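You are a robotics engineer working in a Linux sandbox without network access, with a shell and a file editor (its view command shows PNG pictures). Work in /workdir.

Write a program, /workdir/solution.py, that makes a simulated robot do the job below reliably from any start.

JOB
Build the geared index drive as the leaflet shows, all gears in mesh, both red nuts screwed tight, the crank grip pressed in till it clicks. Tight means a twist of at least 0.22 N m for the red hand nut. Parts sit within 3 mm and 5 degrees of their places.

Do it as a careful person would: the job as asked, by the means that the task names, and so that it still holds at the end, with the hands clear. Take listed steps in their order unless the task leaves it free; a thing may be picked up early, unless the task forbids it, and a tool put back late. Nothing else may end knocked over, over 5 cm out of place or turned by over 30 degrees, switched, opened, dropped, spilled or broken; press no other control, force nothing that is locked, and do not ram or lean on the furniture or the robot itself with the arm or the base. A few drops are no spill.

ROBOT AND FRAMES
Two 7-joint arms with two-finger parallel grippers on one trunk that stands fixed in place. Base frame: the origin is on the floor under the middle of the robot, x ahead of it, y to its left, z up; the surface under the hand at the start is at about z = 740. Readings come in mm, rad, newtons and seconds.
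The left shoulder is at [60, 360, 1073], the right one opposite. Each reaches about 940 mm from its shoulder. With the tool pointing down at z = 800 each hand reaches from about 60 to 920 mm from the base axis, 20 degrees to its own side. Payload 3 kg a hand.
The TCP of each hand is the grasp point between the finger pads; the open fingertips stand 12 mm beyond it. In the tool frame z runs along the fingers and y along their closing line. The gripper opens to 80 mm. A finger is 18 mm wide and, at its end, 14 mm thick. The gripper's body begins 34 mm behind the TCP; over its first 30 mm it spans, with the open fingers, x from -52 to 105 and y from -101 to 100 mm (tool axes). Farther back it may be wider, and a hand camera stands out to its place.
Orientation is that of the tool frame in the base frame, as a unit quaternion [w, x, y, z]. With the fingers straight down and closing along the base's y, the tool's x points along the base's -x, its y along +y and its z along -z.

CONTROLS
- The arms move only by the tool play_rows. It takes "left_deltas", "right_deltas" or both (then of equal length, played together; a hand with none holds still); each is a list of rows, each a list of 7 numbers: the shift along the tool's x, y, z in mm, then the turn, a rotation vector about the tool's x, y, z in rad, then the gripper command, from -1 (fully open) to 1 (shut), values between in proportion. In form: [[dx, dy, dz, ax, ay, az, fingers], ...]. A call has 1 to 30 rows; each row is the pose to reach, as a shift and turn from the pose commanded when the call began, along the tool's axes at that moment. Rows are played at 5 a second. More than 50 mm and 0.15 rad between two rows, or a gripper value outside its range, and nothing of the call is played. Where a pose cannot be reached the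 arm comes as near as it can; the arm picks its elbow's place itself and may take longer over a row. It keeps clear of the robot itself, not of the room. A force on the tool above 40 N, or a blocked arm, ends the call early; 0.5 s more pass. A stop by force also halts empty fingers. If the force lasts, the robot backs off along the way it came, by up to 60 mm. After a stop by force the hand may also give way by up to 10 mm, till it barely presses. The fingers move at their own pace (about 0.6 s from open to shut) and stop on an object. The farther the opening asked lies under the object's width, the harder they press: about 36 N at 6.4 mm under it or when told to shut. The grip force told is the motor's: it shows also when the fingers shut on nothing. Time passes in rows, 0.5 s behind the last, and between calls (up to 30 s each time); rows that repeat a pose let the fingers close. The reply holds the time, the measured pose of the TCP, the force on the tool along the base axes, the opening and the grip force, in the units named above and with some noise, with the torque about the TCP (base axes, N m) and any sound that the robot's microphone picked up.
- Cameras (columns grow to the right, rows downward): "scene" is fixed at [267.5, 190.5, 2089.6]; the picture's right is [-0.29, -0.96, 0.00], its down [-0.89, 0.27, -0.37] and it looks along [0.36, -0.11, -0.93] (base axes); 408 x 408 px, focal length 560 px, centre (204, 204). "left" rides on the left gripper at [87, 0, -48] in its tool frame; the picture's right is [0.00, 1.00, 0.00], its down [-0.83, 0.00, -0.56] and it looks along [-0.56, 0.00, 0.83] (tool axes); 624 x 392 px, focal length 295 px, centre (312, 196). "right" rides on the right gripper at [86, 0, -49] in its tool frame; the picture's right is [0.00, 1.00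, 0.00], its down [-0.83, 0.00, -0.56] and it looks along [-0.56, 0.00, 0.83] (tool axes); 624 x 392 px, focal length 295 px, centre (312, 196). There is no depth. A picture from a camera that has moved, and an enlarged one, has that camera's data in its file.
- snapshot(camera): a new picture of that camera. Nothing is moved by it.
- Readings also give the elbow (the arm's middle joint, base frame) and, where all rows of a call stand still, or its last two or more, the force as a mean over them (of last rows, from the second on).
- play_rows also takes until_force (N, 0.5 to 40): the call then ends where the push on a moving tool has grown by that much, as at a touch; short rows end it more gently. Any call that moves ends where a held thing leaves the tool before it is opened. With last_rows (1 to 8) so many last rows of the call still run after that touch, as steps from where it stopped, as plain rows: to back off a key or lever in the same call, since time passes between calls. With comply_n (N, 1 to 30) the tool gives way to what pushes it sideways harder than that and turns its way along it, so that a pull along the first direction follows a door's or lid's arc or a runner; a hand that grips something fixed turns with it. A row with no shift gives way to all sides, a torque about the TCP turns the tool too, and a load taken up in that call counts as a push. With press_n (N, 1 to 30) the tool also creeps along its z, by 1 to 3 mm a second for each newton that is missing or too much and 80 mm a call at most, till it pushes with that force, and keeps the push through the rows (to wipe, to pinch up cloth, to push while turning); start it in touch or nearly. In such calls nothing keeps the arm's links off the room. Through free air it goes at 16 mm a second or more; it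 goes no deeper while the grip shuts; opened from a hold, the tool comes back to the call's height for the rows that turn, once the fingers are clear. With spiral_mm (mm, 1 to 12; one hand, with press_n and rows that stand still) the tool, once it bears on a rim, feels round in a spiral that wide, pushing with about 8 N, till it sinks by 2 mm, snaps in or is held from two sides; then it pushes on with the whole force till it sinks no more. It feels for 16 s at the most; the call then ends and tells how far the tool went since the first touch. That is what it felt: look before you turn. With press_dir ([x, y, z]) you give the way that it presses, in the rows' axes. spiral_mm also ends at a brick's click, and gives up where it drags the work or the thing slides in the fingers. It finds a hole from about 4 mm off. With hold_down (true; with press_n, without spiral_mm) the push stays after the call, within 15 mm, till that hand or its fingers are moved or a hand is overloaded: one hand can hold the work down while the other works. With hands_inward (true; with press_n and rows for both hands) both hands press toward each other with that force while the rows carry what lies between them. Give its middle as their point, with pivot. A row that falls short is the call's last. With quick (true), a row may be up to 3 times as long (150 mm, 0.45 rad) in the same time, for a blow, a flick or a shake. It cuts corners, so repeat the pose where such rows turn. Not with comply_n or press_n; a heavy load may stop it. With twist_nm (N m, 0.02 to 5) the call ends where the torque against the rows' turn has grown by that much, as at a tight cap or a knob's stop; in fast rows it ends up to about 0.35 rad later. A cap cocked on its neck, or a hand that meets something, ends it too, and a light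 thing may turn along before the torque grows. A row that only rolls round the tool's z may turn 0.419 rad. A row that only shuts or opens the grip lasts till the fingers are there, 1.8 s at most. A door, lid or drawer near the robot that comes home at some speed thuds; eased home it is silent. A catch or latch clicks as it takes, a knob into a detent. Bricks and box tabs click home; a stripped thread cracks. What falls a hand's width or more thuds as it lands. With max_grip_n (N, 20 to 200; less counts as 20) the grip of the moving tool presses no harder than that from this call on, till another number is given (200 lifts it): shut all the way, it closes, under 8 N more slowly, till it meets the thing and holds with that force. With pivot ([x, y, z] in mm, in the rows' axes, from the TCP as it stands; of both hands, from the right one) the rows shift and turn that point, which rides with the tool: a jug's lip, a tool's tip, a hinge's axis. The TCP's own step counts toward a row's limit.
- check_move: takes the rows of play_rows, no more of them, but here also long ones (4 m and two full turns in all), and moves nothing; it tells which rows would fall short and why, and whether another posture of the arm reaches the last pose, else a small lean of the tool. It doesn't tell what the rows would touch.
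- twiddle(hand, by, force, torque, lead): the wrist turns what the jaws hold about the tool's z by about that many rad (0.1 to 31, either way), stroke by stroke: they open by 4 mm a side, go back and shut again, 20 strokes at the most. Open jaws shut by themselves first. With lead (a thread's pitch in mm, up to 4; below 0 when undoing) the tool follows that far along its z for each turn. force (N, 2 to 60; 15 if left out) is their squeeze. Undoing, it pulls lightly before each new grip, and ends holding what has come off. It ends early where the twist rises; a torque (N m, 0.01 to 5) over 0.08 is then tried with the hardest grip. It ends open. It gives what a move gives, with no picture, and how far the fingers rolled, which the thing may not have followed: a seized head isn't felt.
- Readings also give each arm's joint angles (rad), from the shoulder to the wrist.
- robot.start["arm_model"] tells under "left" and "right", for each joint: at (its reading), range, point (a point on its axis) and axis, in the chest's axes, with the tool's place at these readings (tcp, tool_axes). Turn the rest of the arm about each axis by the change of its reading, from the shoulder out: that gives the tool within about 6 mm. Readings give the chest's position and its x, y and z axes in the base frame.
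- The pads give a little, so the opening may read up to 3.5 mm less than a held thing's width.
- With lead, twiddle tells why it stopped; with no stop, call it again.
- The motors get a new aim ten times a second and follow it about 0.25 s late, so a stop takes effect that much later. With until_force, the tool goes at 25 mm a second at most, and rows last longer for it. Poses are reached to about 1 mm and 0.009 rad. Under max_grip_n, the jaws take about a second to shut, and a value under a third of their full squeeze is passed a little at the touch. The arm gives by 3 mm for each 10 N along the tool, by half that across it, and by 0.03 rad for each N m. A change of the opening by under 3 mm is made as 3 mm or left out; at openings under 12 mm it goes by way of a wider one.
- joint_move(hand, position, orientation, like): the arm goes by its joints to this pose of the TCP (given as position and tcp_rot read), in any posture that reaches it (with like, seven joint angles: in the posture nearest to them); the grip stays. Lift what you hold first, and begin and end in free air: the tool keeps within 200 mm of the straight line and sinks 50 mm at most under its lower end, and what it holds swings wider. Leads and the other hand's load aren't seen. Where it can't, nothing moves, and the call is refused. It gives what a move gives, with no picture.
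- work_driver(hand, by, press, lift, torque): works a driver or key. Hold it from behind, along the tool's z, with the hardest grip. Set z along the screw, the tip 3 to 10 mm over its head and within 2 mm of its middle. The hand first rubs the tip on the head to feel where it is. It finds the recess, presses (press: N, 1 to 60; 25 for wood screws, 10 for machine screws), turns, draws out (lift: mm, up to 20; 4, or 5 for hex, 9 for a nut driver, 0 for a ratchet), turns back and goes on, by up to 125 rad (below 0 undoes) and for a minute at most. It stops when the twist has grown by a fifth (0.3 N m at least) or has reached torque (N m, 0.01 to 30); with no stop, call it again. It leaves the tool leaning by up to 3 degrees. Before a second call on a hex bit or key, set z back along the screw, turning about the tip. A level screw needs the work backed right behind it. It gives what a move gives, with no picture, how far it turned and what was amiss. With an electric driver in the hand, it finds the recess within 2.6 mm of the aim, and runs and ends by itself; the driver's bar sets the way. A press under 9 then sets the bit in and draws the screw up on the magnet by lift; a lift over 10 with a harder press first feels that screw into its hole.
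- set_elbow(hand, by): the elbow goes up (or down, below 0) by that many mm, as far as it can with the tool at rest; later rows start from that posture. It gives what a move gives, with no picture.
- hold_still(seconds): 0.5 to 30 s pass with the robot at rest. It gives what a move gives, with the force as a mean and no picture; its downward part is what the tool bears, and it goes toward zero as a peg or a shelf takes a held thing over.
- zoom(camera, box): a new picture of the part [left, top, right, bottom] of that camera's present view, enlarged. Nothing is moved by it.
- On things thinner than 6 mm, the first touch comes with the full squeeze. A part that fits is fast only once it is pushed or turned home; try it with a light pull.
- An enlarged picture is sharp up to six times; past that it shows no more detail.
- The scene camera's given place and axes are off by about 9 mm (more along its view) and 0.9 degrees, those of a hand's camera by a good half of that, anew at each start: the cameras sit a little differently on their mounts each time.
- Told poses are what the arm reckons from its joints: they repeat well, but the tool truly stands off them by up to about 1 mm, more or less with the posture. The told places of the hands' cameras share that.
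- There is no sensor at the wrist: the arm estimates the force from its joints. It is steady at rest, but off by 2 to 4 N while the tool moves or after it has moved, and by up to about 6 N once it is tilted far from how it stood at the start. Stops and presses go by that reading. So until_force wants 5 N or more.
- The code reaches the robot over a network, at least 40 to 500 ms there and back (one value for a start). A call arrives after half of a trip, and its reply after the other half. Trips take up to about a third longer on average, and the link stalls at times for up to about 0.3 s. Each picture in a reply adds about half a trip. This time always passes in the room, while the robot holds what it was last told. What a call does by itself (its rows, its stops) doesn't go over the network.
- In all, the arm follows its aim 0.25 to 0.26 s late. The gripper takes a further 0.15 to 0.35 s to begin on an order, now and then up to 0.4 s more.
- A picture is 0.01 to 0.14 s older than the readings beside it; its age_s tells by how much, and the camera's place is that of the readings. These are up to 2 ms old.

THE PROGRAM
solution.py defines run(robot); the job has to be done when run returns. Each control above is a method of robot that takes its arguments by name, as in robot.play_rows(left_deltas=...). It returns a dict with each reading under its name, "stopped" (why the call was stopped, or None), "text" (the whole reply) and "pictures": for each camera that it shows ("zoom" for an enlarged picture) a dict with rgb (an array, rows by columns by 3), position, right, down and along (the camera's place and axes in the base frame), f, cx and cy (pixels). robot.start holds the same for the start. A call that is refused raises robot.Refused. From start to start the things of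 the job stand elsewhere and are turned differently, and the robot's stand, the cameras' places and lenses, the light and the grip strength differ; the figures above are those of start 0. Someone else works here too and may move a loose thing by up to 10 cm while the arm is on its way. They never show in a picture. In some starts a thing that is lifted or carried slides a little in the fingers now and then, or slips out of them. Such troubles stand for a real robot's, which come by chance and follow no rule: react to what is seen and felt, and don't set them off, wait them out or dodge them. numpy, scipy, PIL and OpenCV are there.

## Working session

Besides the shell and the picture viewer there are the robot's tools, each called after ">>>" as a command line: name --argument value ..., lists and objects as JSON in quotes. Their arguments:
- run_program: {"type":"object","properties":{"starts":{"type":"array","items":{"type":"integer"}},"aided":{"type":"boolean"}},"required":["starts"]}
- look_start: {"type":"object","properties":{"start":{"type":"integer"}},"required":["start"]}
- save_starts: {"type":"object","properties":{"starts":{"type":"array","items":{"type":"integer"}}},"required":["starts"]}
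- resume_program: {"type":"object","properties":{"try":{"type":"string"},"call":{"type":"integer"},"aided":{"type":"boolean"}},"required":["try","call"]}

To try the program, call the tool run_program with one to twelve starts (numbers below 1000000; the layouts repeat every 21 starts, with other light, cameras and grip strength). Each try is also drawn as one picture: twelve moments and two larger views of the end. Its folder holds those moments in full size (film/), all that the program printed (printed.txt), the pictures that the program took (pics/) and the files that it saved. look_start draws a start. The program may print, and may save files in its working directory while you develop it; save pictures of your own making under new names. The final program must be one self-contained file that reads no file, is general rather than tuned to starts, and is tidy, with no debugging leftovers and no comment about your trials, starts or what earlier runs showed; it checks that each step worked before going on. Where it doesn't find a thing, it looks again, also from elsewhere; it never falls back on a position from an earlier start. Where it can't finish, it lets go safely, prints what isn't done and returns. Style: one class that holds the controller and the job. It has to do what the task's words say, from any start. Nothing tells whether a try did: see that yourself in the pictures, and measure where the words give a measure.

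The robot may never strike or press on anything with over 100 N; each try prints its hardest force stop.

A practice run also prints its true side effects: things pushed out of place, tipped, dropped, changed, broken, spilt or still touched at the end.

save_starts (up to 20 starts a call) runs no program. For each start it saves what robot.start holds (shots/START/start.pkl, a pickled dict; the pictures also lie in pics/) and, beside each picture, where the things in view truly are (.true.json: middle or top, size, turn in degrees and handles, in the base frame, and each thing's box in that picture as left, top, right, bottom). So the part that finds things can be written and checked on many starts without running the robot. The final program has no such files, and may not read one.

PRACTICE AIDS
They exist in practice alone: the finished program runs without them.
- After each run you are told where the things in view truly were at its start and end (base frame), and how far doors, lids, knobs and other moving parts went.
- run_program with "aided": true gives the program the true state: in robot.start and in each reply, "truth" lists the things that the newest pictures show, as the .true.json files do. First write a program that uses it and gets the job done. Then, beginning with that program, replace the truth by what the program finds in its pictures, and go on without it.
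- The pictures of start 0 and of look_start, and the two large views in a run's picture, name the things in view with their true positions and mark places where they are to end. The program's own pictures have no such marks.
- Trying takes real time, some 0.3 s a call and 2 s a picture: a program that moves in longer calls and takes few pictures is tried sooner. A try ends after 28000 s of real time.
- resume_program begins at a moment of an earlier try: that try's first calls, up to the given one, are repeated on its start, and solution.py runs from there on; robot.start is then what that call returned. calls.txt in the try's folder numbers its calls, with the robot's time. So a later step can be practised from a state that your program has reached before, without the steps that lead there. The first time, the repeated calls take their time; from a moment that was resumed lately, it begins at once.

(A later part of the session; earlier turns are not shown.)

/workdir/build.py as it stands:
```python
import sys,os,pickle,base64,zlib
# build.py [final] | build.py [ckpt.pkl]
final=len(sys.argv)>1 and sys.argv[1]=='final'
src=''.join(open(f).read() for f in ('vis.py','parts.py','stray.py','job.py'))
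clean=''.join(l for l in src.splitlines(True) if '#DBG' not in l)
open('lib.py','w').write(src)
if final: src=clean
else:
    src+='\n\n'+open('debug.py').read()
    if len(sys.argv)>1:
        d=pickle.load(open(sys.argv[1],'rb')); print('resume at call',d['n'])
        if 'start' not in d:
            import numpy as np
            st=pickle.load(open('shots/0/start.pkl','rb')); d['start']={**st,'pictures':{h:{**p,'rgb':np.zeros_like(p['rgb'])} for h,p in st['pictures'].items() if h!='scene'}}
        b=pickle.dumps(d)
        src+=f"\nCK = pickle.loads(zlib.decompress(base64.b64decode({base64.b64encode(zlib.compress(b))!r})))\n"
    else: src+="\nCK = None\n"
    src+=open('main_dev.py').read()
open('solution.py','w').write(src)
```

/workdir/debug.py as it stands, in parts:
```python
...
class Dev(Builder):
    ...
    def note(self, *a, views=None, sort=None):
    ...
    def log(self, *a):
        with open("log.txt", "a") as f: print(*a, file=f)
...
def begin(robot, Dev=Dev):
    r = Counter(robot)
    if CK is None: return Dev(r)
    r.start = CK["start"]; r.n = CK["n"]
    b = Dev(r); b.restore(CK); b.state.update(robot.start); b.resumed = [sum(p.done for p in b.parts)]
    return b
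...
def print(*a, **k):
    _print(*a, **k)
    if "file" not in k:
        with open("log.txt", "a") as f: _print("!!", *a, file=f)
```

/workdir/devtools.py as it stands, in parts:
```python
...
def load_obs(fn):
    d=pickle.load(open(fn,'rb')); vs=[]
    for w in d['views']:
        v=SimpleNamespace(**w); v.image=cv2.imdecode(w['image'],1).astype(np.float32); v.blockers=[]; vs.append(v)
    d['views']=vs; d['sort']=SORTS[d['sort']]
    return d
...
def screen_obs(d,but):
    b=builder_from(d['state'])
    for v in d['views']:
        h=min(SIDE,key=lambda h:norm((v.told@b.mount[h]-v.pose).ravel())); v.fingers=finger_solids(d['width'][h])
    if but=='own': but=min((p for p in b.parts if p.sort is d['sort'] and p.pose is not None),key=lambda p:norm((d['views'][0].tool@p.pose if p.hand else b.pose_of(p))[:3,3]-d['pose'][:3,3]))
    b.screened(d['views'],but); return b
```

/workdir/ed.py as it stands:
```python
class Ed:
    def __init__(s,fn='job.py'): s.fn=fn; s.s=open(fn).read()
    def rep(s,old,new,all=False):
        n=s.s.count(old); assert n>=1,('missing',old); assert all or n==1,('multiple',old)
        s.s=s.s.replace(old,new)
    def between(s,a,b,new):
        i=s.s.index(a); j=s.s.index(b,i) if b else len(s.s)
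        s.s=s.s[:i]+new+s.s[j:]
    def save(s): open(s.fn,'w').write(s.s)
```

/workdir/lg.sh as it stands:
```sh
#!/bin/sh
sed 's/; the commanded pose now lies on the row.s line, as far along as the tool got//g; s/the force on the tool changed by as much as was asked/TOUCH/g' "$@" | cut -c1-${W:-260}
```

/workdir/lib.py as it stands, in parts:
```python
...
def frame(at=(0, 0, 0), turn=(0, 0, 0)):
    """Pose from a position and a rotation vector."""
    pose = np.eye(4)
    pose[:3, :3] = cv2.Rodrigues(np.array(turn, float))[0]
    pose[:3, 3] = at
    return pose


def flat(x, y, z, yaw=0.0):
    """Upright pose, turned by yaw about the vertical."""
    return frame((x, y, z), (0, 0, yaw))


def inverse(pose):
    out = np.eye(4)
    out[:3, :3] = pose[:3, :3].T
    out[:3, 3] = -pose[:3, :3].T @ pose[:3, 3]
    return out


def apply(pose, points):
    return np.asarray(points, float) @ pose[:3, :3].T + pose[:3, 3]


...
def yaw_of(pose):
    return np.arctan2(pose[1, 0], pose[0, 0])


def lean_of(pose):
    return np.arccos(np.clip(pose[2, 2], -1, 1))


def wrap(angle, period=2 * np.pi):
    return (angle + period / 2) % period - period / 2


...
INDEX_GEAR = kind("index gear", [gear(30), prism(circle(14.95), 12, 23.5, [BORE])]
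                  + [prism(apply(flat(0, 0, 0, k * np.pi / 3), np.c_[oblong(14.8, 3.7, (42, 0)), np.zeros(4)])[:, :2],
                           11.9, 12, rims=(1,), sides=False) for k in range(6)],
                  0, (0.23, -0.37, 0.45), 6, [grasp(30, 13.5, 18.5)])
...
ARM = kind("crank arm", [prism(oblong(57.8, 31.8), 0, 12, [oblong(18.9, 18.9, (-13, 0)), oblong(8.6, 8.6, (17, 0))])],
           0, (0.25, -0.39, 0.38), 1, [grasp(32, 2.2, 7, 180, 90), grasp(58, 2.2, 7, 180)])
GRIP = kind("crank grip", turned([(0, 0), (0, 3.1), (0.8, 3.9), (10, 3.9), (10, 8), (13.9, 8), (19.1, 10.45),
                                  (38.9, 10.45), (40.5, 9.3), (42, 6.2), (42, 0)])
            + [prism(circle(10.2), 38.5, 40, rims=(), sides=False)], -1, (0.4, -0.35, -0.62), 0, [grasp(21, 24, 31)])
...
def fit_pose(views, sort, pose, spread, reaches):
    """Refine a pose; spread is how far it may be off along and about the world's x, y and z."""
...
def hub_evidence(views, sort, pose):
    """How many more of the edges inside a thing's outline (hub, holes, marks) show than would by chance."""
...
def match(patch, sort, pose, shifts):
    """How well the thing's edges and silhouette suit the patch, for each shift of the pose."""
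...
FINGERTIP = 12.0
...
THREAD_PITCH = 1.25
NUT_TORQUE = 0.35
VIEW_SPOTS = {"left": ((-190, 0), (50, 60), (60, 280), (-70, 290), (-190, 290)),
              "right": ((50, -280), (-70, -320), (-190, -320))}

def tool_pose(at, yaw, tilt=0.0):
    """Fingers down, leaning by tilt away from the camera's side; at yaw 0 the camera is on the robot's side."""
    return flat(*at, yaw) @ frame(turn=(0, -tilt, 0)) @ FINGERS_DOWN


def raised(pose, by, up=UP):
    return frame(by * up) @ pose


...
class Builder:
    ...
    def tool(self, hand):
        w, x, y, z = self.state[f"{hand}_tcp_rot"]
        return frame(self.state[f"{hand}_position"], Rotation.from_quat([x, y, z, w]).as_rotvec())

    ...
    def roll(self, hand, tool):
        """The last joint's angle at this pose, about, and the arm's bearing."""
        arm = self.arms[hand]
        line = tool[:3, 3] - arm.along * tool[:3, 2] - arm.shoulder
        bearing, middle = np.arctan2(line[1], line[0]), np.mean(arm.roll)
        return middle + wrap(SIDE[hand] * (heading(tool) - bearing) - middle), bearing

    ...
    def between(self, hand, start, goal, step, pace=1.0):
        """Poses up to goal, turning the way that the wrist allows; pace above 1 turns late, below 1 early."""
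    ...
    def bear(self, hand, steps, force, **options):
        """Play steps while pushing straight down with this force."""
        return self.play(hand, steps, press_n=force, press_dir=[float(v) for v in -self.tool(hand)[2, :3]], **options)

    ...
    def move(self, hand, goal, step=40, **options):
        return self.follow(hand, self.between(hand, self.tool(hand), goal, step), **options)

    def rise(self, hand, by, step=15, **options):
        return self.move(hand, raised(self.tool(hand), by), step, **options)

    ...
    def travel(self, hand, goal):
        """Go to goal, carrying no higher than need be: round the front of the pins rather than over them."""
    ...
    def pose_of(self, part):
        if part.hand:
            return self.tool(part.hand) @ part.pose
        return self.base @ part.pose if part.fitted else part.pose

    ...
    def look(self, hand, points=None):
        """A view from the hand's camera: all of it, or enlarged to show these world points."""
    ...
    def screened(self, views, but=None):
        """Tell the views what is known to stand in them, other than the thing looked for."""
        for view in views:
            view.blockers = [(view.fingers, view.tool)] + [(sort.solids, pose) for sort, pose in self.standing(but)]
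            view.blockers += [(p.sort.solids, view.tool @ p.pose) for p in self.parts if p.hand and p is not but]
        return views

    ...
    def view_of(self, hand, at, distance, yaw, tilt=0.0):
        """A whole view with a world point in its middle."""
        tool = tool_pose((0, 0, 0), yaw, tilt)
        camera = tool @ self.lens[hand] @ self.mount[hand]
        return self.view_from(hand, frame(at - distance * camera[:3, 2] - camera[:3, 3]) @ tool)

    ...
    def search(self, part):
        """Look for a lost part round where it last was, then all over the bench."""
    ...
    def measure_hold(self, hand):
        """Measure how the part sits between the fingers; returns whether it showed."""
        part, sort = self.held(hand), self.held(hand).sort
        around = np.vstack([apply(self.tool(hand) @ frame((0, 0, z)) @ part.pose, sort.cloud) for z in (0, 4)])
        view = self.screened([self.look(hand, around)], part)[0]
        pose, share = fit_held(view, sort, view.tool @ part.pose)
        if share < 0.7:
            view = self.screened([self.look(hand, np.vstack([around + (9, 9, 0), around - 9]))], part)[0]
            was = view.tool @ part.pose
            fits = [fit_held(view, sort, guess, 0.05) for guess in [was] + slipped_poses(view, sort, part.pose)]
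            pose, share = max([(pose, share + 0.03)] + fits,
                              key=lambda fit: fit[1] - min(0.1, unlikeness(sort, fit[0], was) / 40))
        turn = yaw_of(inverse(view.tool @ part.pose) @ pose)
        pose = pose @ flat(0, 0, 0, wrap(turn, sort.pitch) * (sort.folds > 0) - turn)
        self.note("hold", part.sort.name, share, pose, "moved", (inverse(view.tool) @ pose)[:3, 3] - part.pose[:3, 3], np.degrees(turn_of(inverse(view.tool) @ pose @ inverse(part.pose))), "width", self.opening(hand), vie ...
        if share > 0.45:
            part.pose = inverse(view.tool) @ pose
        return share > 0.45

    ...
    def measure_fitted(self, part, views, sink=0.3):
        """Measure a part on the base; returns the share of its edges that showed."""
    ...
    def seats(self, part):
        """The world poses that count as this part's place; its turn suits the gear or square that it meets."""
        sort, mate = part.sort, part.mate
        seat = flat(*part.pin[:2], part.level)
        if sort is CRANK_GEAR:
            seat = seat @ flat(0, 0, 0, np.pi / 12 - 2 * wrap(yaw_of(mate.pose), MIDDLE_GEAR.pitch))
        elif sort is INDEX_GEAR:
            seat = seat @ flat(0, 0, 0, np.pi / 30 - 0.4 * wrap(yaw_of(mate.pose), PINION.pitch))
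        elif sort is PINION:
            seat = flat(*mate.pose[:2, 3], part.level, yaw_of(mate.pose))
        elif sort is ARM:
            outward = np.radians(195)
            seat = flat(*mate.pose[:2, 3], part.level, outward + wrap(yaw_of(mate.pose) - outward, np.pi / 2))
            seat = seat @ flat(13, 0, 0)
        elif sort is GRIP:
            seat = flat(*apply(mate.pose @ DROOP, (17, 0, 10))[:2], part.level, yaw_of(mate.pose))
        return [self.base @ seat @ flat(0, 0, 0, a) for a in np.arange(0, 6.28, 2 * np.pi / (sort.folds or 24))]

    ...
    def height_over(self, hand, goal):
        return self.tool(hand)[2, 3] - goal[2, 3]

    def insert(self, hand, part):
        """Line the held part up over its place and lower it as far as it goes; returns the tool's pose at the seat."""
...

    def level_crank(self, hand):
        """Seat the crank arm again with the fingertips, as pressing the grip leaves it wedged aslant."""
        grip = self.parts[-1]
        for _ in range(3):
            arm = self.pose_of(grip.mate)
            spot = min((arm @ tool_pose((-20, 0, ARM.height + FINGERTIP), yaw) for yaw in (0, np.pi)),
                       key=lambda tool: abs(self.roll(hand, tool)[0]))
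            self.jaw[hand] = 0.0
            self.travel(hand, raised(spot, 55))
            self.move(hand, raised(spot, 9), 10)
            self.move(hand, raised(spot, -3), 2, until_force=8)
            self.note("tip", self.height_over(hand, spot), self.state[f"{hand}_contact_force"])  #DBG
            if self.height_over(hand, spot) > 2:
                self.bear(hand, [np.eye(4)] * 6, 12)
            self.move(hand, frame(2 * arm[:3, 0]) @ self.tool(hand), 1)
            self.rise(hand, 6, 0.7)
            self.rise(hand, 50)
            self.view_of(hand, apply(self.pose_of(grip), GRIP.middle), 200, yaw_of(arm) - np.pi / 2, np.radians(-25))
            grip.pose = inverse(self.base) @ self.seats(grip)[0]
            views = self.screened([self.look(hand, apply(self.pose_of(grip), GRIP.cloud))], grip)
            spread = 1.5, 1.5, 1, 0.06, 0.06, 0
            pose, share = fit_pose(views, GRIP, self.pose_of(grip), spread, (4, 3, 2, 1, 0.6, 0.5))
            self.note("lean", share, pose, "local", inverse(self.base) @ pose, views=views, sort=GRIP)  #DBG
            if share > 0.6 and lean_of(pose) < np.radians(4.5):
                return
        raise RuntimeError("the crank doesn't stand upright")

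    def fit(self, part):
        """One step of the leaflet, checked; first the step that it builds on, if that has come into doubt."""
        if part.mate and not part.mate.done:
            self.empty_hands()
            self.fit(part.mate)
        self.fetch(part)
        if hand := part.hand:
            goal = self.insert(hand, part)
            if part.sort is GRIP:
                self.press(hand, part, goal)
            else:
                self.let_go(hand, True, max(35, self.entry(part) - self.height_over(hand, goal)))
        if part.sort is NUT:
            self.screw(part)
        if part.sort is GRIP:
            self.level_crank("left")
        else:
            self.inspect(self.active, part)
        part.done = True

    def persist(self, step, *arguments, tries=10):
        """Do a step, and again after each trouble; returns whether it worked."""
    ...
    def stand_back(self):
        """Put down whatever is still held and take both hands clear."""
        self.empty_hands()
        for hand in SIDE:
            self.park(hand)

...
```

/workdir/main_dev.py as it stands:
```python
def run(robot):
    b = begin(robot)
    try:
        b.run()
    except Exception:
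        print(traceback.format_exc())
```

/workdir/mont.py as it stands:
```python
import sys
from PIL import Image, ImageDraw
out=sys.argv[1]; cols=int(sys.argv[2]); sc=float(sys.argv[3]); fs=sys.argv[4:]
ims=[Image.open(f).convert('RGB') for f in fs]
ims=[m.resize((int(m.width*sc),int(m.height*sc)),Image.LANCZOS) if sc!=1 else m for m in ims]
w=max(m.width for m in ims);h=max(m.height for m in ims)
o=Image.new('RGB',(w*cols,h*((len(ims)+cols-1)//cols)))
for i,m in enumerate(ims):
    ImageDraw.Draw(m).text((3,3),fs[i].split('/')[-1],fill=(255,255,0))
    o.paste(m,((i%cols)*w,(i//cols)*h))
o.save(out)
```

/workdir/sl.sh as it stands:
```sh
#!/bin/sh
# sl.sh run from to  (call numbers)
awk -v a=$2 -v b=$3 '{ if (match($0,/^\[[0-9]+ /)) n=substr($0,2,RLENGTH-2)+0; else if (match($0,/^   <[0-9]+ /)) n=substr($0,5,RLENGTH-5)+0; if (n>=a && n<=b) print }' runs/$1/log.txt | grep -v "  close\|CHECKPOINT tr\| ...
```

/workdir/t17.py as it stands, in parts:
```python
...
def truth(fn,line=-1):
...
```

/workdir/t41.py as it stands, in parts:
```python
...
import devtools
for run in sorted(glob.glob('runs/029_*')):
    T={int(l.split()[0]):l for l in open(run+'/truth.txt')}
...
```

View /tmp/m.png

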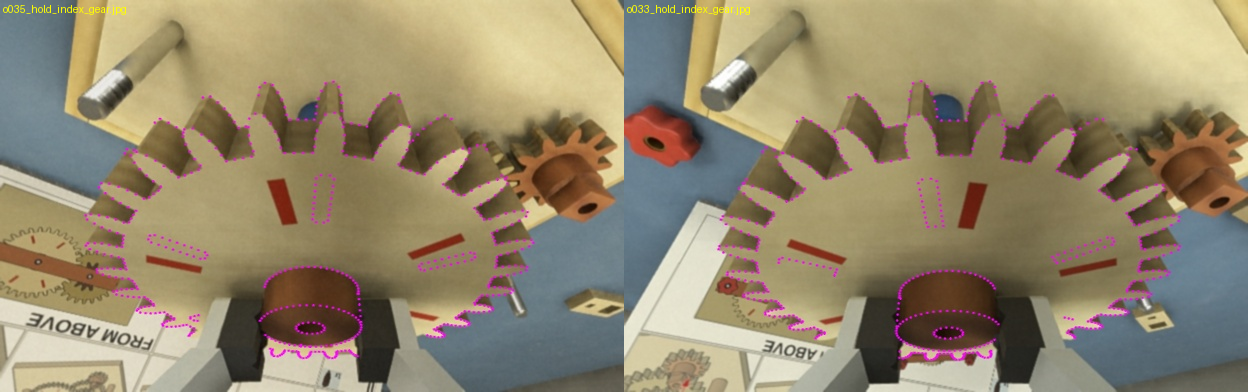

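```bash
cd /workdir && cat > /tmp/e.py <<'E'
import sys; sys.path.insert(0,'/workdir')
from ed import Ed
e=Ed('job.py')
e.rep('''        pose = pose @ flat(0, 0, 0, wrap(turn, sort.pitch) * (sort.folds > 0) - turn)
''','''        pose = pose @ flat(0, 0, 0, wrap(turn, sort.pitch) * (sort.folds > 0) - turn)
        if sort is INDEX_GEAR:
            pose = max((pose @ flat(0, 0, 0, teeth * sort.pitch) for teeth in (0, 1, -1)),
                       key=lambda option: hub_evidence([view], sort, option))
''')
e.rep('''NUT_TORQUE = 0.35
''','''NUT_TORQUE = 0.35
CRANK_TURN = np.radians(195)
''')
e.rep('''            outward = np.radians(195)
            seat = flat(*mate.pose[:2, 3], part.level, outward + wrap(yaw_of(mate.pose) - outward, np.pi / 2))
''','''            seat = flat(*mate.pose[:2, 3], part.level, CRANK_TURN + wrap(yaw_of(mate.pose) - CRANK_TURN, np.pi / 2))
''')
e.between('''    def level_crank(self, hand):''','''    def fit(self, part):''','''    def seat_arm(self, hand, arm):
        """Press the crank arm level with the fingertips, and turn it to where the leaflet shows it."""
        pose, turn = self.pose_of(arm), wrap(CRANK_TURN - yaw_of(arm.pose))
        spot = min((pose @ tool_pose((-20, 0, ARM.height + FINGERTIP), yaw) for yaw in (0, np.pi)),
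                   key=lambda tool: abs(self.roll(hand, tool)[0]))
        self.jaw[hand] = 0.0
        self.travel(hand, raised(spot, 55))
        self.move(hand, raised(spot, 9), 10)
        self.move(hand, raised(spot, -3), 2, until_force=8)
        self.note("tip", self.height_over(hand, spot), self.state[f"{hand}_contact_force"], np.degrees(turn))  #DBG
        if self.height_over(hand, spot) > 2:
            self.bear(hand, [np.eye(4)] * 6, 12)
        if abs(turn) > 0.035:
            axle = inverse(self.tool(hand)) @ pose @ flat(-13, 0, 0)
            turns = np.linspace(0, turn, 4 + int(abs(turn) / 0.06))
            self.bear(hand, [axle @ flat(0, 0, 0, a) @ inverse(axle) for a in turns], 8)
            arm.pose = arm.pose @ flat(-13, 0, 0, turn) @ flat(13, 0, 0)
            self.note("turned", self.tool(hand), self.state[f"{hand}_contact_force"])  #DBG
        self.move(hand, frame(2 * self.pose_of(arm)[:3, 0]) @ self.tool(hand), 1)
        self.rise(hand, 6, 0.7)
        self.rise(hand, 50)

    def true_crank(self, hand, grip):
        """Pressing the grip in leaves the arm wedged aslant: seat it again till the grip is seen to stand upright."""
        arm = grip.mate
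        for most_lean, most_turn in ((3.5, 3), (3.5, 3), (3.9, 4), (4.2, 180), (4.6, 180)):
            self.seat_arm(hand, arm)
            self.view_of(hand, apply(self.seats(grip)[0], GRIP.middle), 200, yaw_of(self.pose_of(arm)) - np.pi / 2,
                         np.radians(-25))
            grip.pose = inverse(self.base) @ self.seats(grip)[0]
            self.measure_fitted(arm, [self.look(hand, apply(self.pose_of(arm), ARM.cloud))])
            grip.pose = inverse(self.base) @ self.seats(grip)[0]
            views = self.screened([self.look(hand, apply(self.pose_of(grip), GRIP.cloud))], grip)
            spread = 1.5, 1.5, 1, 0.06, 0.06, 0
            pose, share = fit_pose(views, GRIP, self.pose_of(grip), spread, (4, 3, 2, 1, 0.6, 0.5))
            self.note("lean", share, pose, "local", inverse(self.base) @ pose, views=views, sort=GRIP)  #DBG
            lean, turn = np.degrees([lean_of(pose), abs(wrap(yaw_of(arm.pose) - CRANK_TURN))])
            if share > 0.6 and lean < most_lean and turn < most_turn:
                return
        raise RuntimeError("the crank doesn't stand upright")

''')
e.rep('''self.level_crank("left")''','''self.true_crank("left", part)''')
e.save()
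E
python /tmp/e.py && cat main_one.py | head -20; cat > t42.py <<'E'
import pickle,glob,re
import numpy as np
from lib import *
import devtools
for run in sorted(glob.glob('runs/029_*')):
    for f in glob.glob(run+'/o*hold_index*'):
        d=devtools.load_obs(f[:f.index('_hold')]+'.pkl')
        vs=devtools.screen_obs(d,6)
        print(run,[round(hub_evidence(vs,INDEX_GEAR,d['pose']@flat(0,0,0,k*INDEX_GEAR.pitch))) for k in (0,1,-1)])
E
sed -n 21,27p devtools.py; sed -n 65,90p devtools.py; python build.py; python t42.py
```

```text
def run(robot):
    b = begin(robot)
    try:
        k = sum(p.done for p in b.parts)
        b.recover(1)
        b.persist(b.fit, b.parts[k])
        b.stand_back()
    except Exception:
        print(traceback.format_exc())
def load_obs(fn):
    d=pickle.load(open(fn,'rb')); vs=[]
    for w in d['views']:
        v=SimpleNamespace(**w); v.image=cv2.imdecode(w['image'],1).astype(np.float32); v.blockers=[]; vs.append(v)
    d['views']=vs; d['sort']=SORTS[d['sort']]
    return d
def P(a): return f"<{a[0,3]:.2f} {a[1,3]:.2f} {a[2,3]:.2f} yaw {np.degrees(yaw_of(a)):.2f} lean {np.degrees(lean_of(a)):.2f}>"
def builder_from(state,width=None,start=0):
    s0=pickle.load(open(f'shots/{start}/start.pkl','rb'))
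    b=Builder(SimpleNamespace(start=s0)); b.note=lambda *a,**k:None
    for k,v in state.items():
        if k not in('parts','n'): setattr(b,k,v)
    for p,q in zip(b.parts+[b.board],state['parts']): vars(p).update(q)
    return b
def screen_obs(d,but):
    b=builder_from(d['state'])
    for v in d['views']:
        h=min(SIDE,key=lambda h:norm((v.told@b.mount[h]-v.pose).ravel())); v.fingers=finger_solids(d['width'][h])
    if but=='own': but=min((p for p in b.parts if p.sort is d['sort'] and p.pose is not None),key=lambda p:norm((d['views'][0].tool@p.pose if p.hand else b.pose_of(p))[:3,3]-d['pose'][:3,3]))
    b.screened(d['views'],but); return bTraceback (most recent call last):
  File "/workdir/t42.py", line 9, in <module>
    print(run,[round(hub_evidence(vs,INDEX_GEAR,d['pose']@flat(0,0,0,k*INDEX_GEAR.pitch))) for k in (0,1,-1)])
                     ~~~~~~~~~~~~^^^^^^^^^^^^^^^^^^^^^^^^^^^^^^^^^^^^^^^^^^^^^^^^^^^^^^^^
  File "/workdir/lib.py", line 501, in hub_evidence
    for view in views:
                ^^^^^
TypeError: 'Builder' object is not iterable
```

```bash
cd /workdir && sed -i "s/vs=devtools.screen_obs(d,6)/devtools.screen_obs(d,'own'); vs=d['views']/" t42.py && python t42.py && cat > main_crank.py <<'E'
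def run(robot):
    global CRANK_TURN
    b = begin(robot)
    try:
        b.persist(b.survey, tries=3)
        for k in (0, 1, 2, 3, 4, 5, 6, 12, 13):
            b.persist(b.fit, b.parts[k])
        b.save("ckA")
        for t in (160, 195, 205, 195):
            CRANK_TURN = np.radians(t)
            b.note("TARGET", t)
            b.persist(b.true_crank, "left", b.parts[13], tries=1)
        b.stand_back()
    except Exception:
        print(traceback.format_exc())
E
cp main_crank.py main_dev.py && python build.py
```

```text
runs/029_start126 [282, 110, 133]
runs/029_start127 [72, 239, 79]
runs/029_start128 [79, 235, 81]
runs/029_start129 [114, 115, 215]
runs/029_start130 [219, 120, 121]
runs/029_start131 [276, 98, 115]
runs/029_start132 [92, 231, 88]
runs/029_start133 [258, 116, 115]
runs/029_start134 [88, 82, 202]
runs/029_start135 [255, 113, 115]
runs/029_start136 [288, 95, 110]
```

>>> run_program --starts '[148,150,151]' --aided true

```text
start 148: the program ran to its end; ended at 991 s after 584 calls; force stops 0; side effects: none; picture: runs/030_start148/film.png
truly, at the start (base frame, mm): short white spacer middle [564.0, 281.0, 753.0], turned -95.0 degrees; short white spacer middle [569.0, 341.0, 753.0], turned -95.0 degrees; tall blue spacer middle [574.0, 401.0, 759.0], turned -95.0 degrees; middle gear middle [680.0, -161.0, 752.0], turned -79.0 degrees; crank gear middle [823.0, 317.0, 760.0], turned -86.0 degrees; walnut pinion middle [575.0, -316.0, 746.0], turned -94.0 degrees; marked index gear middle [811.0, -330.0, 752.0], turned -109.0 degrees; beech pillar middle [628.0, 276.0, 771.0], turned -95.0 degrees; beech pillar middle [633.0, 336.0, 771.0], turned -95.0 degrees; cherry bridge middle [865.0, 87.0, 746.0],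 turned -91.0 degrees; crank arm middle [761.0, 431.0, 746.0], turned -73.0 degrees; red hand nut middle [819.0, -124.0, 749.0], turned -72.0 degrees; red hand nut middle [801.0, -212.0, 749.0], turned -72.0 degrees; crank grip middle [638.0, 395.0, 771.0], turned -95.0 degrees; peg board middle [601.0, 341.0, 751.0], turned -95.0 degrees; drive base middle [730.0, 70.0, 785.0], turned -90.0 degrees
truly, at the end (base frame, mm): middle gear middle [751.0, 114.0, 778.0], turned 88.0 degrees; crank gear middle [689.0, 150.0, 786.0], turned -72.0 degrees; walnut pinion middle [752.0, 114.0, 784.0], turned -91.0 degrees; marked index gear middle [751.0, 30.0, 791.0], turned -86.0 degrees; beech pillar middle [628.0, 275.0, 771.0], turned -95.0 degrees; beech pillar middle [633.0, 335.0, 771.0], turned -95.0 degrees; cherry bridge middle [865.0, 87.0, 746.0], turned -91.0 degrees; crank arm middle [685.0, 163.0, 800.0], turned 108.0 degrees; red hand nut middle [819.0, -124.0, 749.0], turned -72.0 degrees; red hand nut middle [801.0, -212.0, 749.0], turned -72.0 degrees; crank grip middle [679.0, 179.0, 817.0], turned -134.0 degrees; peg board middle [601.0, 340.0, 751.0], turned -95.0 degrees
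Trouble: the crank grip didn't go down
Trouble: the crank grip didn't go down

start 150: the program ran to its end; ended at 1012 s after 521 calls; force stops 0; side effects: none; picture: runs/030_start150/film.png
truly, at the start (base frame, mm): short white spacer middle [594.0, 294.0, 753.0], turned -83.0 degrees; short white spacer middle [587.0, 353.0, 753.0], turned -83.0 degrees; tall blue spacer middle [580.0, 413.0, 759.0], turned -83.0 degrees; middle gear middle [685.0, -179.0, 752.0], turned -91.0 degrees; crank gear middle [795.0, 288.0, 760.0], turned -106.0 degrees; walnut pinion middle [684.0, -321.0, 746.0], turned -97.0 degrees; marked index gear middle [847.0, -305.0, 752.0], turned -79.0 degrees; beech pillar middle [659.0, 301.0, 771.0], turned -83.0 degrees; beech pillar middle [652.0, 361.0, 771.0], turned -83.0 degrees; cherry bridge middle [877.0, 82.0, 746.0], turned -82.0 degrees; crank arm middle [832.0, 421.0, 746.0], turned -104.0 degrees; red hand nut middle [864.0, -97.0, 749.0], turned -93.0 degrees; red hand nut middle [781.0, -158.0, 749.0], turned -91.0 degrees; crank grip middle [645.0, 421.0, 771.0], turned -83.0 degrees; peg board middle [619.0, 360.0, 751.0], turned -83.0 degrees; drive base middle [730.0, 70.0, 785.0], turned -90.0 degrees
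truly, at the end (base frame, mm): middle gear middle [751.0, 114.0, 778.0], turned 177.0 degrees; crank gear middle [689.0, 151.0, 786.0], turned -71.0 degrees; walnut pinion middle [751.0, 115.0, 784.0], turned -92.0 degrees; marked index gear middle [751.0, 30.0, 791.0], turned -25.0 degrees; beech pillar middle [659.0, 301.0, 771.0], turned -83.0 degrees; beech pillar middle [651.0, 361.0, 771.0], turned -83.0 degrees; cherry bridge middle [877.0, 82.0, 746.0], turned -82.0 degrees; crank arm middle [684.0, 163.0, 800.0], turned 109.0 degrees; red hand nut middle [864.0, -97.0, 749.0], turned -93.0 degrees; red hand nut middle [781.0, -158.0, 749.0], turned -91.0 degrees; crank grip middle [679.0, 180.0, 816.0], turned -121.0 degrees; peg board middle [619.0, 360.0, 751.0], turned -83.0 degrees
Trouble: the middle gear isn't where it was seen

start 151: the program ran to its end; ended at 903 s after 462 calls; force stops 0; side effects: none; picture: runs/030_start151/film.png
truly, at the start (base frame, mm): short white spacer middle [598.0, 309.0, 753.0], turned -94.0 degrees; short white spacer middle [603.0, 369.0, 753.0], turned -94.0 degrees; tall blue spacer middle [607.0, 428.0, 759.0], turned -94.0 degrees; middle gear middle [619.0, -166.0, 752.0], turned -48.0 degrees; crank gear middle [847.0, 312.0, 760.0], turned -63.0 degrees; walnut pinion middle [661.0, -315.0, 746.0], turned -78.0 degrees; marked index gear middle [834.0, -332.0, 752.0], turned -63.0 degrees; beech pillar middle [663.0, 304.0, 771.0], turned -94.0 degrees; beech pillar middle [668.0, 364.0, 771.0], turned -94.0 degrees; cherry bridge middle [865.0, 24.0, 746.0], turned -96.0 degrees; crank arm middle [815.0, 427.0, 746.0], turned -104.0 degrees; red hand nut middle [792.0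, -119.0, 749.0], turned -78.0 degrees; red hand nut middle [861.0, -144.0, 749.0], turned -102.0 degrees; crank grip middle [672.0, 424.0, 771.0], turned -94.0 degrees; peg board middle [635.0, 369.0, 751.0], turned -94.0 degrees; drive base middle [730.0, 70.0, 785.0], turned -90.0 degrees
truly, at the end (base frame, mm): middle gear middle [751.0, 115.0, 778.0], turned -92.0 degrees; crank gear middle [689.0, 151.0, 786.0], turned -74.0 degrees; walnut pinion middle [751.0, 115.0, 784.0], turned -89.0 degrees; marked index gear middle [751.0, 31.0, 791.0], turned -38.0 degrees; beech pillar middle [663.0, 304.0, 771.0], turned -94.0 degrees; beech pillar middle [668.0, 364.0, 771.0], turned -94.0 degrees; cherry bridge middle [865.0, 24.0, 746.0], turned -96.0 degrees; crank arm middle [685.0, 164.0, 800.0], turned 106.0 degrees; red hand nut middle [792.0, -119.0, 749.0], turned -78.0 degrees; red hand nut middle [861.0, -144.0, 749.0], turned -102.0 degrees; crank grip middle [680.0, 181.0, 817.0], turned -131.0 degrees; peg board middle [635.0, 369.0, 751.0], turned -94.0 degrees
```

```bash
cd /workdir; cat > crk.py <<'E'
import re,sys
for run in sys.argv[1:]:
    print('==',run)
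    T={int(l.split()[0]):l for l in open(run+'/truth.txt')}
    for l in open(run+'/log.txt'):
        m=re.match(r'\[(\d+) ',l)
        if 'TARGET' in l or '!!' in l: print(l.strip()[:80])
        elif m and '  tip ' in l: s=l.split('tip')[1].strip()
        elif m and 'fitted crank arm' in l: a=re.search(r'arm (\S+) .*local <(\S+ \S+) \S+ yaw (\S+) lean (\S+)>',l).groups()
        elif m and re.search(r'o\d+ lean',l):
            print('  tip',s,'arm',a,'grip',re.search(r'lean (\S+) .*lean (\S+)>$',l.strip()).groups(),'true',re.findall(r'crank (arm) \[[^\]]*\] y(-?\d+) t(\d+)',T[int(m[1])]))
E
python crk.py runs/030_*; grep -B22 -A5 "!! Trouble" runs/030_start148/log.txt | grep -v "  close\|CHECKPOINT\|\]  spot \|^\[[0-9 s]*\]  $\|TOUCH\|stopped in row" | W=170 ./lg.sh | head -60
```

```text
== runs/030_start148
!! Trouble: the crank grip didn't go down
!! Trouble: the crank grip didn't go down
  tip -0.29 [0.0, -0.9, 3.8] 0.14 arm ('0.91', '-93.7 -44.0', '-167.0', '4.3') grip ('0.99', '4.8') true [('arm', '103', '5')]
  tip -0.63 [-0.3, -2.3, 5.2] 2.05 arm ('0.91', '-93.7 -44.2', '-166.0', '4.6') grip ('0.99', '3.5') true [('arm', '104', '4')]
  tip -1.10 [1.2, -0.2, 4.0] 1.08 arm ('0.92', '-93.8 -44.6', '-165.9', '4.4') grip ('0.99', '3.6') true [('arm', '104', '4')]
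[439 733s]  TARGET 160
  tip -1.17 [-1.2, -1.6, 4.7] -34.09 arm ('0.62', '-94.2 -42.6', '-173.9', '3.4') grip ('0.99', '3.4') true [('arm', '96', '3')]
  tip -1.08 [0.6, 1.7, 3.7] -26.08 arm ('0.71', '-94.3 -41.7', '-178.5', '3.5') grip ('0.99', '3.5') true [('arm', '91', '4')]
  tip -1.33 [-1.1, -1.3, 4.9] -21.48 arm ('0.67', '-94.2 -40.4', '175.9', '3.6') grip ('0.99', '1.0') true [('arm', '87', '1')]
  tip -1.26 [1.1, -1.3, 5.5] -15.93 arm ('0.77', '-94.5 -40.6', '175.6', '2.5') grip ('0.99', '1.3') true [('arm', '86', '1')]
[487 819s]  TARGET 195
  tip -1.27 [-2.5, 0.2, 5.1] 19.35 arm ('0.91', '-94.1 -43.7', '-169.6', '4.1') grip ('0.99', '2.9') true [('arm', '101', '3')]
  tip -1.08 [0.4, -2.9, 4.0] 4.59 arm ('0.90', '-94.3 -44.0', '-168.0', '4.0') grip ('0.99', '2.6') true [('arm', '102', '3')]
[511 862s]  TARGET 205
  tip -1.13 [-0.4, 0.5, 8.4] 12.97 arm ('0.92', '-93.7 -44.9', '-164.3', '3.8') grip ('0.99', '2.3') true [('arm', '106', '2')]
  tip -1.13 [0.3, -0.8, 3.8] 9.31 arm ('0.89', '-93.7 -45.8', '-160.7', '3.5') grip ('0.99', '1.4') true [('arm', '110', '1')]
  tip -0.94 [-1.8, -0.4, 3.8] 5.75 arm ('0.82', '-93.7 -46.3', '-158.2', '2.9') grip ('0.99', '0.6') true [('arm', '112', '1')]
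[547 925s]  TARGET 195
  tip -1.14 [0.1, 0.1, 6.9] -6.78 arm ('0.94', '-93.9 -46.1', '-160.3', '3.1') grip ('0.99', '0.6') true [('arm', '110', '0')]
  tip -0.64 [0.6, -1.3, 5.2] -4.70 arm ('0.83', '-93.8 -45.5', '-161.6', '3.0') grip ('0.99', '0.6') true [('arm', '109', '0')]
  tip -0.86 [1.1, -2.0, 3.3] -3.39 arm ('0.84', '-93.9 -45.5', '-162.3', '2.8') grip ('0.99', '0.7') true [('arm', '108', '1')]
== runs/030_start150
!! Trouble: the middle gear isn't where it was seen
  tip -0.17 [-0.2, 1.8, 6.2] 0.56 arm ('0.88', '-93.6 -44.2', '-169.6', '4.5') grip ('0.99', '4.8') true [('arm', '100', '5')]
  tip -0.09 [0.0, -0.2, 1.2] 4.65 arm ('0.85', '-93.4 -45.4', '-165.8', '3.4') grip ('0.99', '1.5') true [('arm', '104', '2')]
[376 724s]  TARGET 160
  tip -0.25 [0.4, 0.8, 5.1] -34.20 arm ('0.74', '-93.4 -42.3', '179.1', '3.5') grip ('0.99', '2.7') true [('arm', '89', '3')]
  tip -0.53 [0.2, -0.5, 4.4] -19.06 arm ('0.75', '-94.1 -42.0', '176.9', '3.5') grip ('0.99', '0.9') true [('arm', '87', '1')]
  tip -0.73 [0.0, 1.0, 4.3] -16.92 arm ('0.79', '-94.1 -41.2', '173.7', '3.0') grip ('0.99', '0.6') true [('arm', '84', '0')]
  tip -0.65 [0.6, 1.5, 4.6] -13.67 arm ('0.88', '-93.6 -40.4', '171.0', '3.4') grip ('0.99', '3.0') true [('arm', '81', '3')]
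[424 819s]  TARGET 195
  tip -1.03 [0.4, 1.7, 5.0] 24.02 arm ('0.76', '-94.4 -41.6', '176.4', '2.8') grip ('0.99', '1.8') true [('arm', '87', '2')]
  tip -0.69 [2.4, -0.9, 2.9] 18.62 arm ('0.89', '-93.7 -43.9', '-172.4', '4.2') grip ('0.99', '2.7') true [('arm', '98', '3')]
  tip -0.55 [-0.1, -0.3, 3.9] 7.34 arm ('0.90', '-93.6 -44.8', '-168.2', '4.0') grip ('0.99', '2.1') true [('arm', '102', '2')]
[460 892s]  TARGET 205
  tip -0.55 [0.3, 0.8, 5.2] 13.23 arm ('0.87', '-93.2 -47.2', '-158.2', '3.9') grip ('0.99', '2.4') true [('arm', '112', '2')]
  tip -0.55 [0.9, 2.1, 5.5] 3.17 arm ('0.87', '-92.8 -47.8', '-155.4', '4.6') grip ('0.99', '3.3') true [('arm', '115', '3')]
[484 938s]  TARGET 195
  tip -0.53 [0.3, 0.9, 4.0] -9.60 arm ('0.95', '-93.5 -46.9', '-159.9', '3.2') grip ('0.99', '0.9') true [('arm', '110', '1')]
  tip -0.79 [0.9, 1.7, 4.5] -5.09 arm ('0.95', '-93.8 -46.7', '-161.3', '3.0') grip ('0.99', '1.2') true [('arm', '109', '1')]
  tip -0.90 [1.6, 0.0, 3.1] -3.68 arm ('0.94', '-93.7 -46.6', '-161.6', '3.1') grip ('0.99', '1.5') true [('arm', '109', '1')]
== runs/030_start151
  tip 0.14 [-1.5, -0.4, 0.7] -1.17 arm ('0.87', '-93.3 -42.6', '-172.0', '4.1') grip ('0.99', '2.2') true [('arm', '98', '2')]
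  tip 0.01 [-2.4, -2.0, 3.7] 7.04 arm ('0.89', '-93.0 -43.8', '-166.0', '4.6') grip ('0.99', '2.9') true [('arm', '104', '3')]
[378 724s]  TARGET 160
  tip -0.24 [-3.2, -1.6, 3.4] -33.93 arm ('0.87', '-93.0 -37.1', '164.4', '2.7') grip ('0.99', '0.9') true [('arm', '75', '1')]
  tip -0.05 [-1.1, -1.1, 0.0] -4.37 arm ('0.90', '-92.8 -36.0', '160.0', '3.9') grip ('0.99', '2.6') true [('arm', '70', '3')]
[402 774s]  TARGET 195
  tip -0.01 [-0.6, -0.6, 0.8] 35.03 arm ('0.89', '-93.6 -42.0', '-171.0', '3.2') grip ('0.99', '0.9') true [('arm', '99', '1')]
  tip -0.11 [-3.4, -1.2, -0.5] 6.03 arm ('0.84', '-93.5 -42.9', '-165.3', '3.1') grip ('0.99', '1.3') true [('arm', '105', '1')]
[426 826s]  TARGET 205
  tip -0.20 [-2.8, 0.2, 3.1] 10.29 arm ('0.87', '-92.5 -45.0', '-155.7', '4.8') grip ('0.99', '4.6') true [('arm', '114', '5')]
  tip -0.15 [-0.3, -0.5, -0.7] 0.70 arm ('0.83', '-92.5 -44.9', '-156.0', '3.4') grip ('0.99', '1.3') true [('arm', '114', '1')]
[449 873s]  TARGET 195
  tip -0.27 [-1.7, -0.9, 2.1] -8.93 arm ('0.84', '-93.5 -43.3', '-164.6', '3.1') grip ('0.99', '0.9') true [('arm', '106', '1')]
[321 548s]  gripped 2.63 19.60 36.30 [0.6, -1.1, 1.8]
[326 558s] o038 fitted crank arm 0.89 <686.7 162.2 793.5 yaw 105.0 lean 1.6> local <-94.0 -43.8 35.0 yaw -165.0 lean 1.6> 1
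[329 562s] o039 hold crank grip 0.80 <682.8 179.2 824.9 yaw -45.1 lean 0.5> moved [-0.23 -0.19 -0.6 ] [-0.04 -0.45 -0.  ] width 19.60
[333 565s]  lined up [-0.1  -0.67 12.2 ] [ 0.05 -0.06 -0.18] short 0
[335 568s]  lowered [0.5  0.03 6.9 ] [0.8, 0.4, 1.8] [0.02, 0.16, -0.08]
[337 571s]  eased 0 [ 2.1   0.03 13.  ] <684.0 179.5 844.7 yaw 165.3 lean 179.4> [1.1, -1.8, -0.2]
[338 573s]  lowered [2.9  0.73 7.3 ] [0.6, 1.5, 3.5] [-0.02, 0.01, -0.13]
[340 575s]  eased 1 [-0.2   2.03 13.  ] <681.7 181.5 844.7 yaw 165.1 lean 179.5> [1.3, -1.9, -0.2]
[341 577s]  lowered [0.9  2.23 5.  ] [0.5, -1.9, 1.3] [0.09, -0.02, -0.1]
[343 580s]  eased 2 [-1.3  -0.17 13.3 ] <680.6 179.3 845.0 yaw 165.6 lean 179.5> [2.1, -0.4, -0.8]
[344 581s]  lowered [-0.8   0.43  5.6 ] [-0.4, 0.0, 1.4] [-0.06, -0.02, -0.08]
[346 584s]  eased 3 [-0.3  -0.87 12.9 ] <681.6 178.6 844.6 yaw 165.1 lean 179.5> [0.3, -1.2, -0.7]
[347 585s]  lowered [-0.   -0.97  7.5 ] [1.0, 0.2, 2.1] [0.03, 0.05, -0.15]
!! Trouble: the crank grip didn't go down
[352 592s] o040 fitted crank arm 0.92 <686.7 161.0 793.8 yaw 105.8 lean 5.2> local <-92.8 -43.9 35.3 yaw -164.2 lean 5.2> 1
[355 596s] o041 hold crank grip 0.82 <682.5 177.5 823.1 yaw -44.0 lean 0.1> moved [ 0.02 -0.03 -0.02] [ 0.07 -0.01  0.  ] width 19.60
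[359 599s]  lined up [ 0.62 -0.14 12.42] [-0.13 -0.04  0.25] short 0
[361 602s]  lowered [1.12 0.96 7.12] [2.2, -1.1, 1.5] [0.07, 0.38, -0.18]
[363 604s]  eased 0 [ 2.32 -0.34 12.32] <683.9 177.9 844.0 yaw 165.9 lean 179.5> [-1.5, -2.1, -0.3]
[364 606s]  lowered [2.82 0.36 7.82] [0.6, 1.4, 2.3] [0.04, 0.06, -0.14]
[366 608s]  eased 1 [ 0.32  1.76 12.32] <681.9 180.0 844.0 yaw 166.0 lean 179.5> [0.9, -2.8, 0.3]
[367 610s]  lowered [0.72 2.26 6.22] [1.5, -1.1, 1.7] [0.13, 0.09, 0.02]
[369 613s]  eased 2 [-1.38  0.06 12.62] <680.2 178.3 844.3 yaw 166.4 lean 179.5> [-0.6, 0.5, 1.4]
[370 614s]  lowered [-1.38  1.16  6.82] [-1.1, 1.8, 1.5] [-0.04, -0.16, -0.09]
[372 617s]  eased 3 [ 0.32 -2.04 12.22] <681.9 176.2 843.9 yaw 166.6 lean 179.3> [0.7, -1.1, -1.6]
[373 619s]  lowered [ 0.82 -0.94  8.02] [-0.5, -1.9, 1.8] [0.26, -0.14, -0.14]
!! Trouble: the crank grip didn't go down
```

```bash
cd /workdir && W=170 ./sl.sh 030_start148 374 402 | grep -v "TOUCH"; grep -E "^(326|329|352|355|378|381|382|383|384) " runs/030_start148/truth.txt | sed -E 's/(^[0-9]+).*(crank gear[^;]*).*(crank arm[^;]*).*(crank grip[^;]*).*/\1 \2 \3 \4/' | cut -c1-200; sed -n '/^33[3-9] /p;/^34[0-1] /p' runs/030_start148/trace.txt | sed -E 's/ q \[[^]]*\]//' | cut -c1-190; for s in 126 128 129 130 131 132 133 134 135 136; do grep -A12 "hold crank grip" runs/029_start$s/log.txt | grep "lowered\|hold crank" | tail -2 | cut -c1-130; done
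```

```text
!! Trouble: the crank grip didn't go down
[390 656s] o042 fitted crank arm 0.95 <686.9 161.4 794.0 yaw 104.8 lean 5.1> local <-93.3 -43.6 35.5 yaw -165.2 lean 5.1> 1
[393 659s] o043 hold crank grip 0.80 <682.0 177.8 824.2 yaw -45.3 lean 1.8> moved [ 0.97 -0.05 -0.08] [ 0.04  1.83 -0.01] width 19.60
[397 662s]  lined up [-0.77  0.7  12.8 ] [ 0.08  0.15 -0.15] short 0
[399 666s]  lowered [0.33 0.5  0.3 ] [0.8, -0.7, 3.5] [-0.02, 0.08, 0.02]
   <400 play_rows> None ['heard: snap']
[400 669s]  pressed 13 <682.9 179.6 829.6 yaw 165.2 lean 178.5> -2.00 [-3.0, 1.4, 14.0]
326 crank gear [689.0, 150.0, 786.0] y-75 t0 crank arm [686.0, 163.0, 800.0] y105 t0 crank grip [681.0, 179.0, 847.0] y-140 t0
329 crank gear [689.0, 150.0, 786.0] y-75 t0 crank arm [686.0, 163.0, 800.0] y105 t0 crank grip [682.0, 180.0, 845.0] y-140 t0
352 crank gear [689.0, 149.0, 786.0] y-75 t0 crank arm [686.0, 162.0, 800.0] y105 t6 crank grip [682.0, 179.0, 848.0] y-140 t0
355 crank gear [689.0, 149.0, 786.0] y-75 t0 crank arm [686.0, 162.0, 800.0] y105 t6 crank grip [682.0, 178.0, 844.0] y-139 t0
383 crank gear [689.0, 149.0, 786.0] y-76 t0 crank arm [686.0, 162.0, 800.0] y104 t6 crank grip [650.0, 470.0, 989.0] y-125 t2
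333 play_rows left 565.1 [681.8, 178.8, 843.9] F [-0.3, -1.3, 1.6] M [0.1, 0.01, -0.03] w 19.6 35.8 (1, [0.31, -0.46, 2.3, 0.0, 0.0, -0.0, 1.0]) {} 
334 play_rows left 567.1 [682.3, 179.3, 839.3] F [-0.1, 0.2, 2.7] M [0.05, 0.09, -0.05] w 19.6 36.1 (7, [-0.05, -0.02, 6.0, -0.0, 0.0, 0.0, 1.0]) {'until_force': 7} 
335 play_rows left 568.4 [682.4, 179.5, 838.6] F [0.8, 0.4, 1.8] M [0.02, 0.16, -0.08] w 19.6 35.9 (4, [-0.07, -0.03, 8.6, -0.0, 0.0, 0.0, 1.0]) {'until_force': 9} stopped in row 4 (left han
336 play_rows left 569.8 [681.8, 179.4, 843.8] F [0.3, 0.3, -0.6] M [-0.06, 0.09, -0.16] w 19.6 35.9 (4, [0.05, 0.02, -6.1, 0.0, 0.0, -0.0, 1.0]) {} 
337 play_rows left 570.8 [684.0, 179.5, 844.7] F [1.1, -1.8, -0.2] M [0.17, 0.16, -0.14] w 19.6 36.1 (2, [-1.81, 0.56, -0.92, 0.0, -0.0, -0.0, 1.0]) {} 
338 play_rows left 572.7 [684.8, 180.2, 839.0] F [0.6, 1.5, 3.5] M [-0.02, 0.01, -0.13] w 19.6 35.9 (6, [-0.15, -0.04, 14.0, -0.0, 0.0, 0.0, 1.0]) {'until_force': 9} stopped in row 6 (left h
339 play_rows left 573.9 [683.8, 179.1, 843.9] F [1.0, -0.6, 0.1] M [0.13, 0.11, -0.09] w 19.6 35.9 (3, [0.04, 0.01, -5.7, 0.0, 0.0, -0.0, 1.0]) {} 
340 play_rows left 574.9 [681.7, 181.5, 844.7] F [1.3, -1.9, -0.2] M [0.23, 0.11, -0.15] w 19.6 35.8 (2, [2.38, 1.64, -0.78, -0.0, 0.0, 0.01, 1.0]) {} 
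341 play_rows left 576.9 [682.8, 181.7, 836.7] F [0.5, -1.9, 1.3] M [0.09, -0.02, -0.1] w 19.6 35.6 (6, [-0.11, 0.01, 14.0, 0.0, -0.0, -0.0, 1.0]) {'until_force': 9} stopped in row 6 (left h
[642 1468s] o077 hold crank grip 0.81 <678.1 179.8 823.4 yaw -29.4 lean 0.4> moved [-0.11  0.32 -0.52] [ 0.19 -0.65  0.  ] width 1
[648 1476s]  lowered [0.43 0.01 0.29] [-0.4, 1.0, 4.3] [-0.28, 0.14, -0.03]
[535 1169s] o065 hold crank grip 0.74 <680.1 178.1 822.9 yaw -14.5 lean 1.1> moved [-0.12  0.03 -0.12] [ 0.1  -0.78  0.  ] width 1
[541 1175s]  lowered [ 0.87 -0.27  0.89] [0.3, 0.2, 3.8] [0.14, -0.08, -0.14]
[578 1487s] o072 hold crank grip 0.74 <679.6 179.4 823.1 yaw -15.3 lean 0.6> moved [-0.38  0.31 -0.06] [ 0.17 -0.53  0.  ] width 1
[584 1496s]  lowered [ 0.15 -0.4   0.23] [0.0, 0.1, 2.8] [0.03, 0.17, 0.05]
[559 1333s] o070 hold crank grip 0.82 <696.4 177.8 823.8 yaw -22.2 lean 0.3> moved [-0.16 -0.15 -0.19] [ 0.29 -0.37 -0.  ] width 1
[565 1341s]  lowered [-0.22 -0.05 -0.31] [0.7, -0.9, 4.0] [0.17, 0.1, 0.03]
[574 1332s] o070 hold crank grip 0.80 <678.1 177.1 824.1 yaw -13.2 lean 0.5> moved [-0.28 -0.33 -0.24] [-0.01 -0.6  -0.  ] width 1
[580 1340s]  lowered [ 0.41  0.51 -0.18] [-1.7, 0.7, 4.7] [-0.05, -0.17, -0.1]
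[582 1385s] o070 hold crank grip 0.84 <677.6 180.8 823.3 yaw -14.6 lean 0.7> moved [0.31 1.13 0.63] [-0.09 -0.56  0.  ] width 19.5
[588 1393s]  lowered [-0.35  0.07 -0.55] [-0.6, -0.4, 4.7] [-0.1, 0.07, -0.08]
[547 1380s] o067 hold crank grip 0.79 <680.3 179.3 823.9 yaw -14.8 lean 0.4> moved [-0.58 -0.11 -0.22] [ 0.12 -0.61  0.  ] width 1
[553 1388s]  lowered [ 0.22  0.09 -0.47] [0.5, 0.6, 3.2] [0.25, 0.21, 0.07]
[670 1506s]  lowered [2.61 1.59 7.48] [0.2, -1.0, 1.2] [0.3, 0.04, 0.05]
[673 1510s]  lowered [0.71 0.89 1.78] [0.5, -4.9, 4.6] [0.19, 0.12, 0.27]
[574 1261s] o069 hold crank grip 0.83 <676.8 178.5 824.4 yaw -15.8 lean 0.8> moved [-0.13  0.14 -0.39] [-0.09 -0.67 -0.  ] width 1
[580 1267s]  lowered [ 0.38  0.11 -0.39] [1.5, -1.0, -0.5] [0.1, 0.04, 0.0]
[565 1242s] o070 hold crank grip 0.85 <681.9 179.1 823.8 yaw -14.9 lean 0.9> moved [ 0.12  0.03 -0.47] [-0.06 -0.91  0.  ] width 1
[571 1248s]  lowered [ 0.36 -0.21  0.51] [0.5, 0.3, 4.1] [-0.2, 0.07, 0.01]
```

```bash
cd /workdir && python mont.py /tmp/m.png 2 1 runs/030_start148/o038*.jpg runs/030_start148/o039*.jpg runs/030_start148/o040*.jpg runs/030_start148/o041*.jpg
```

```text
(no output)
```

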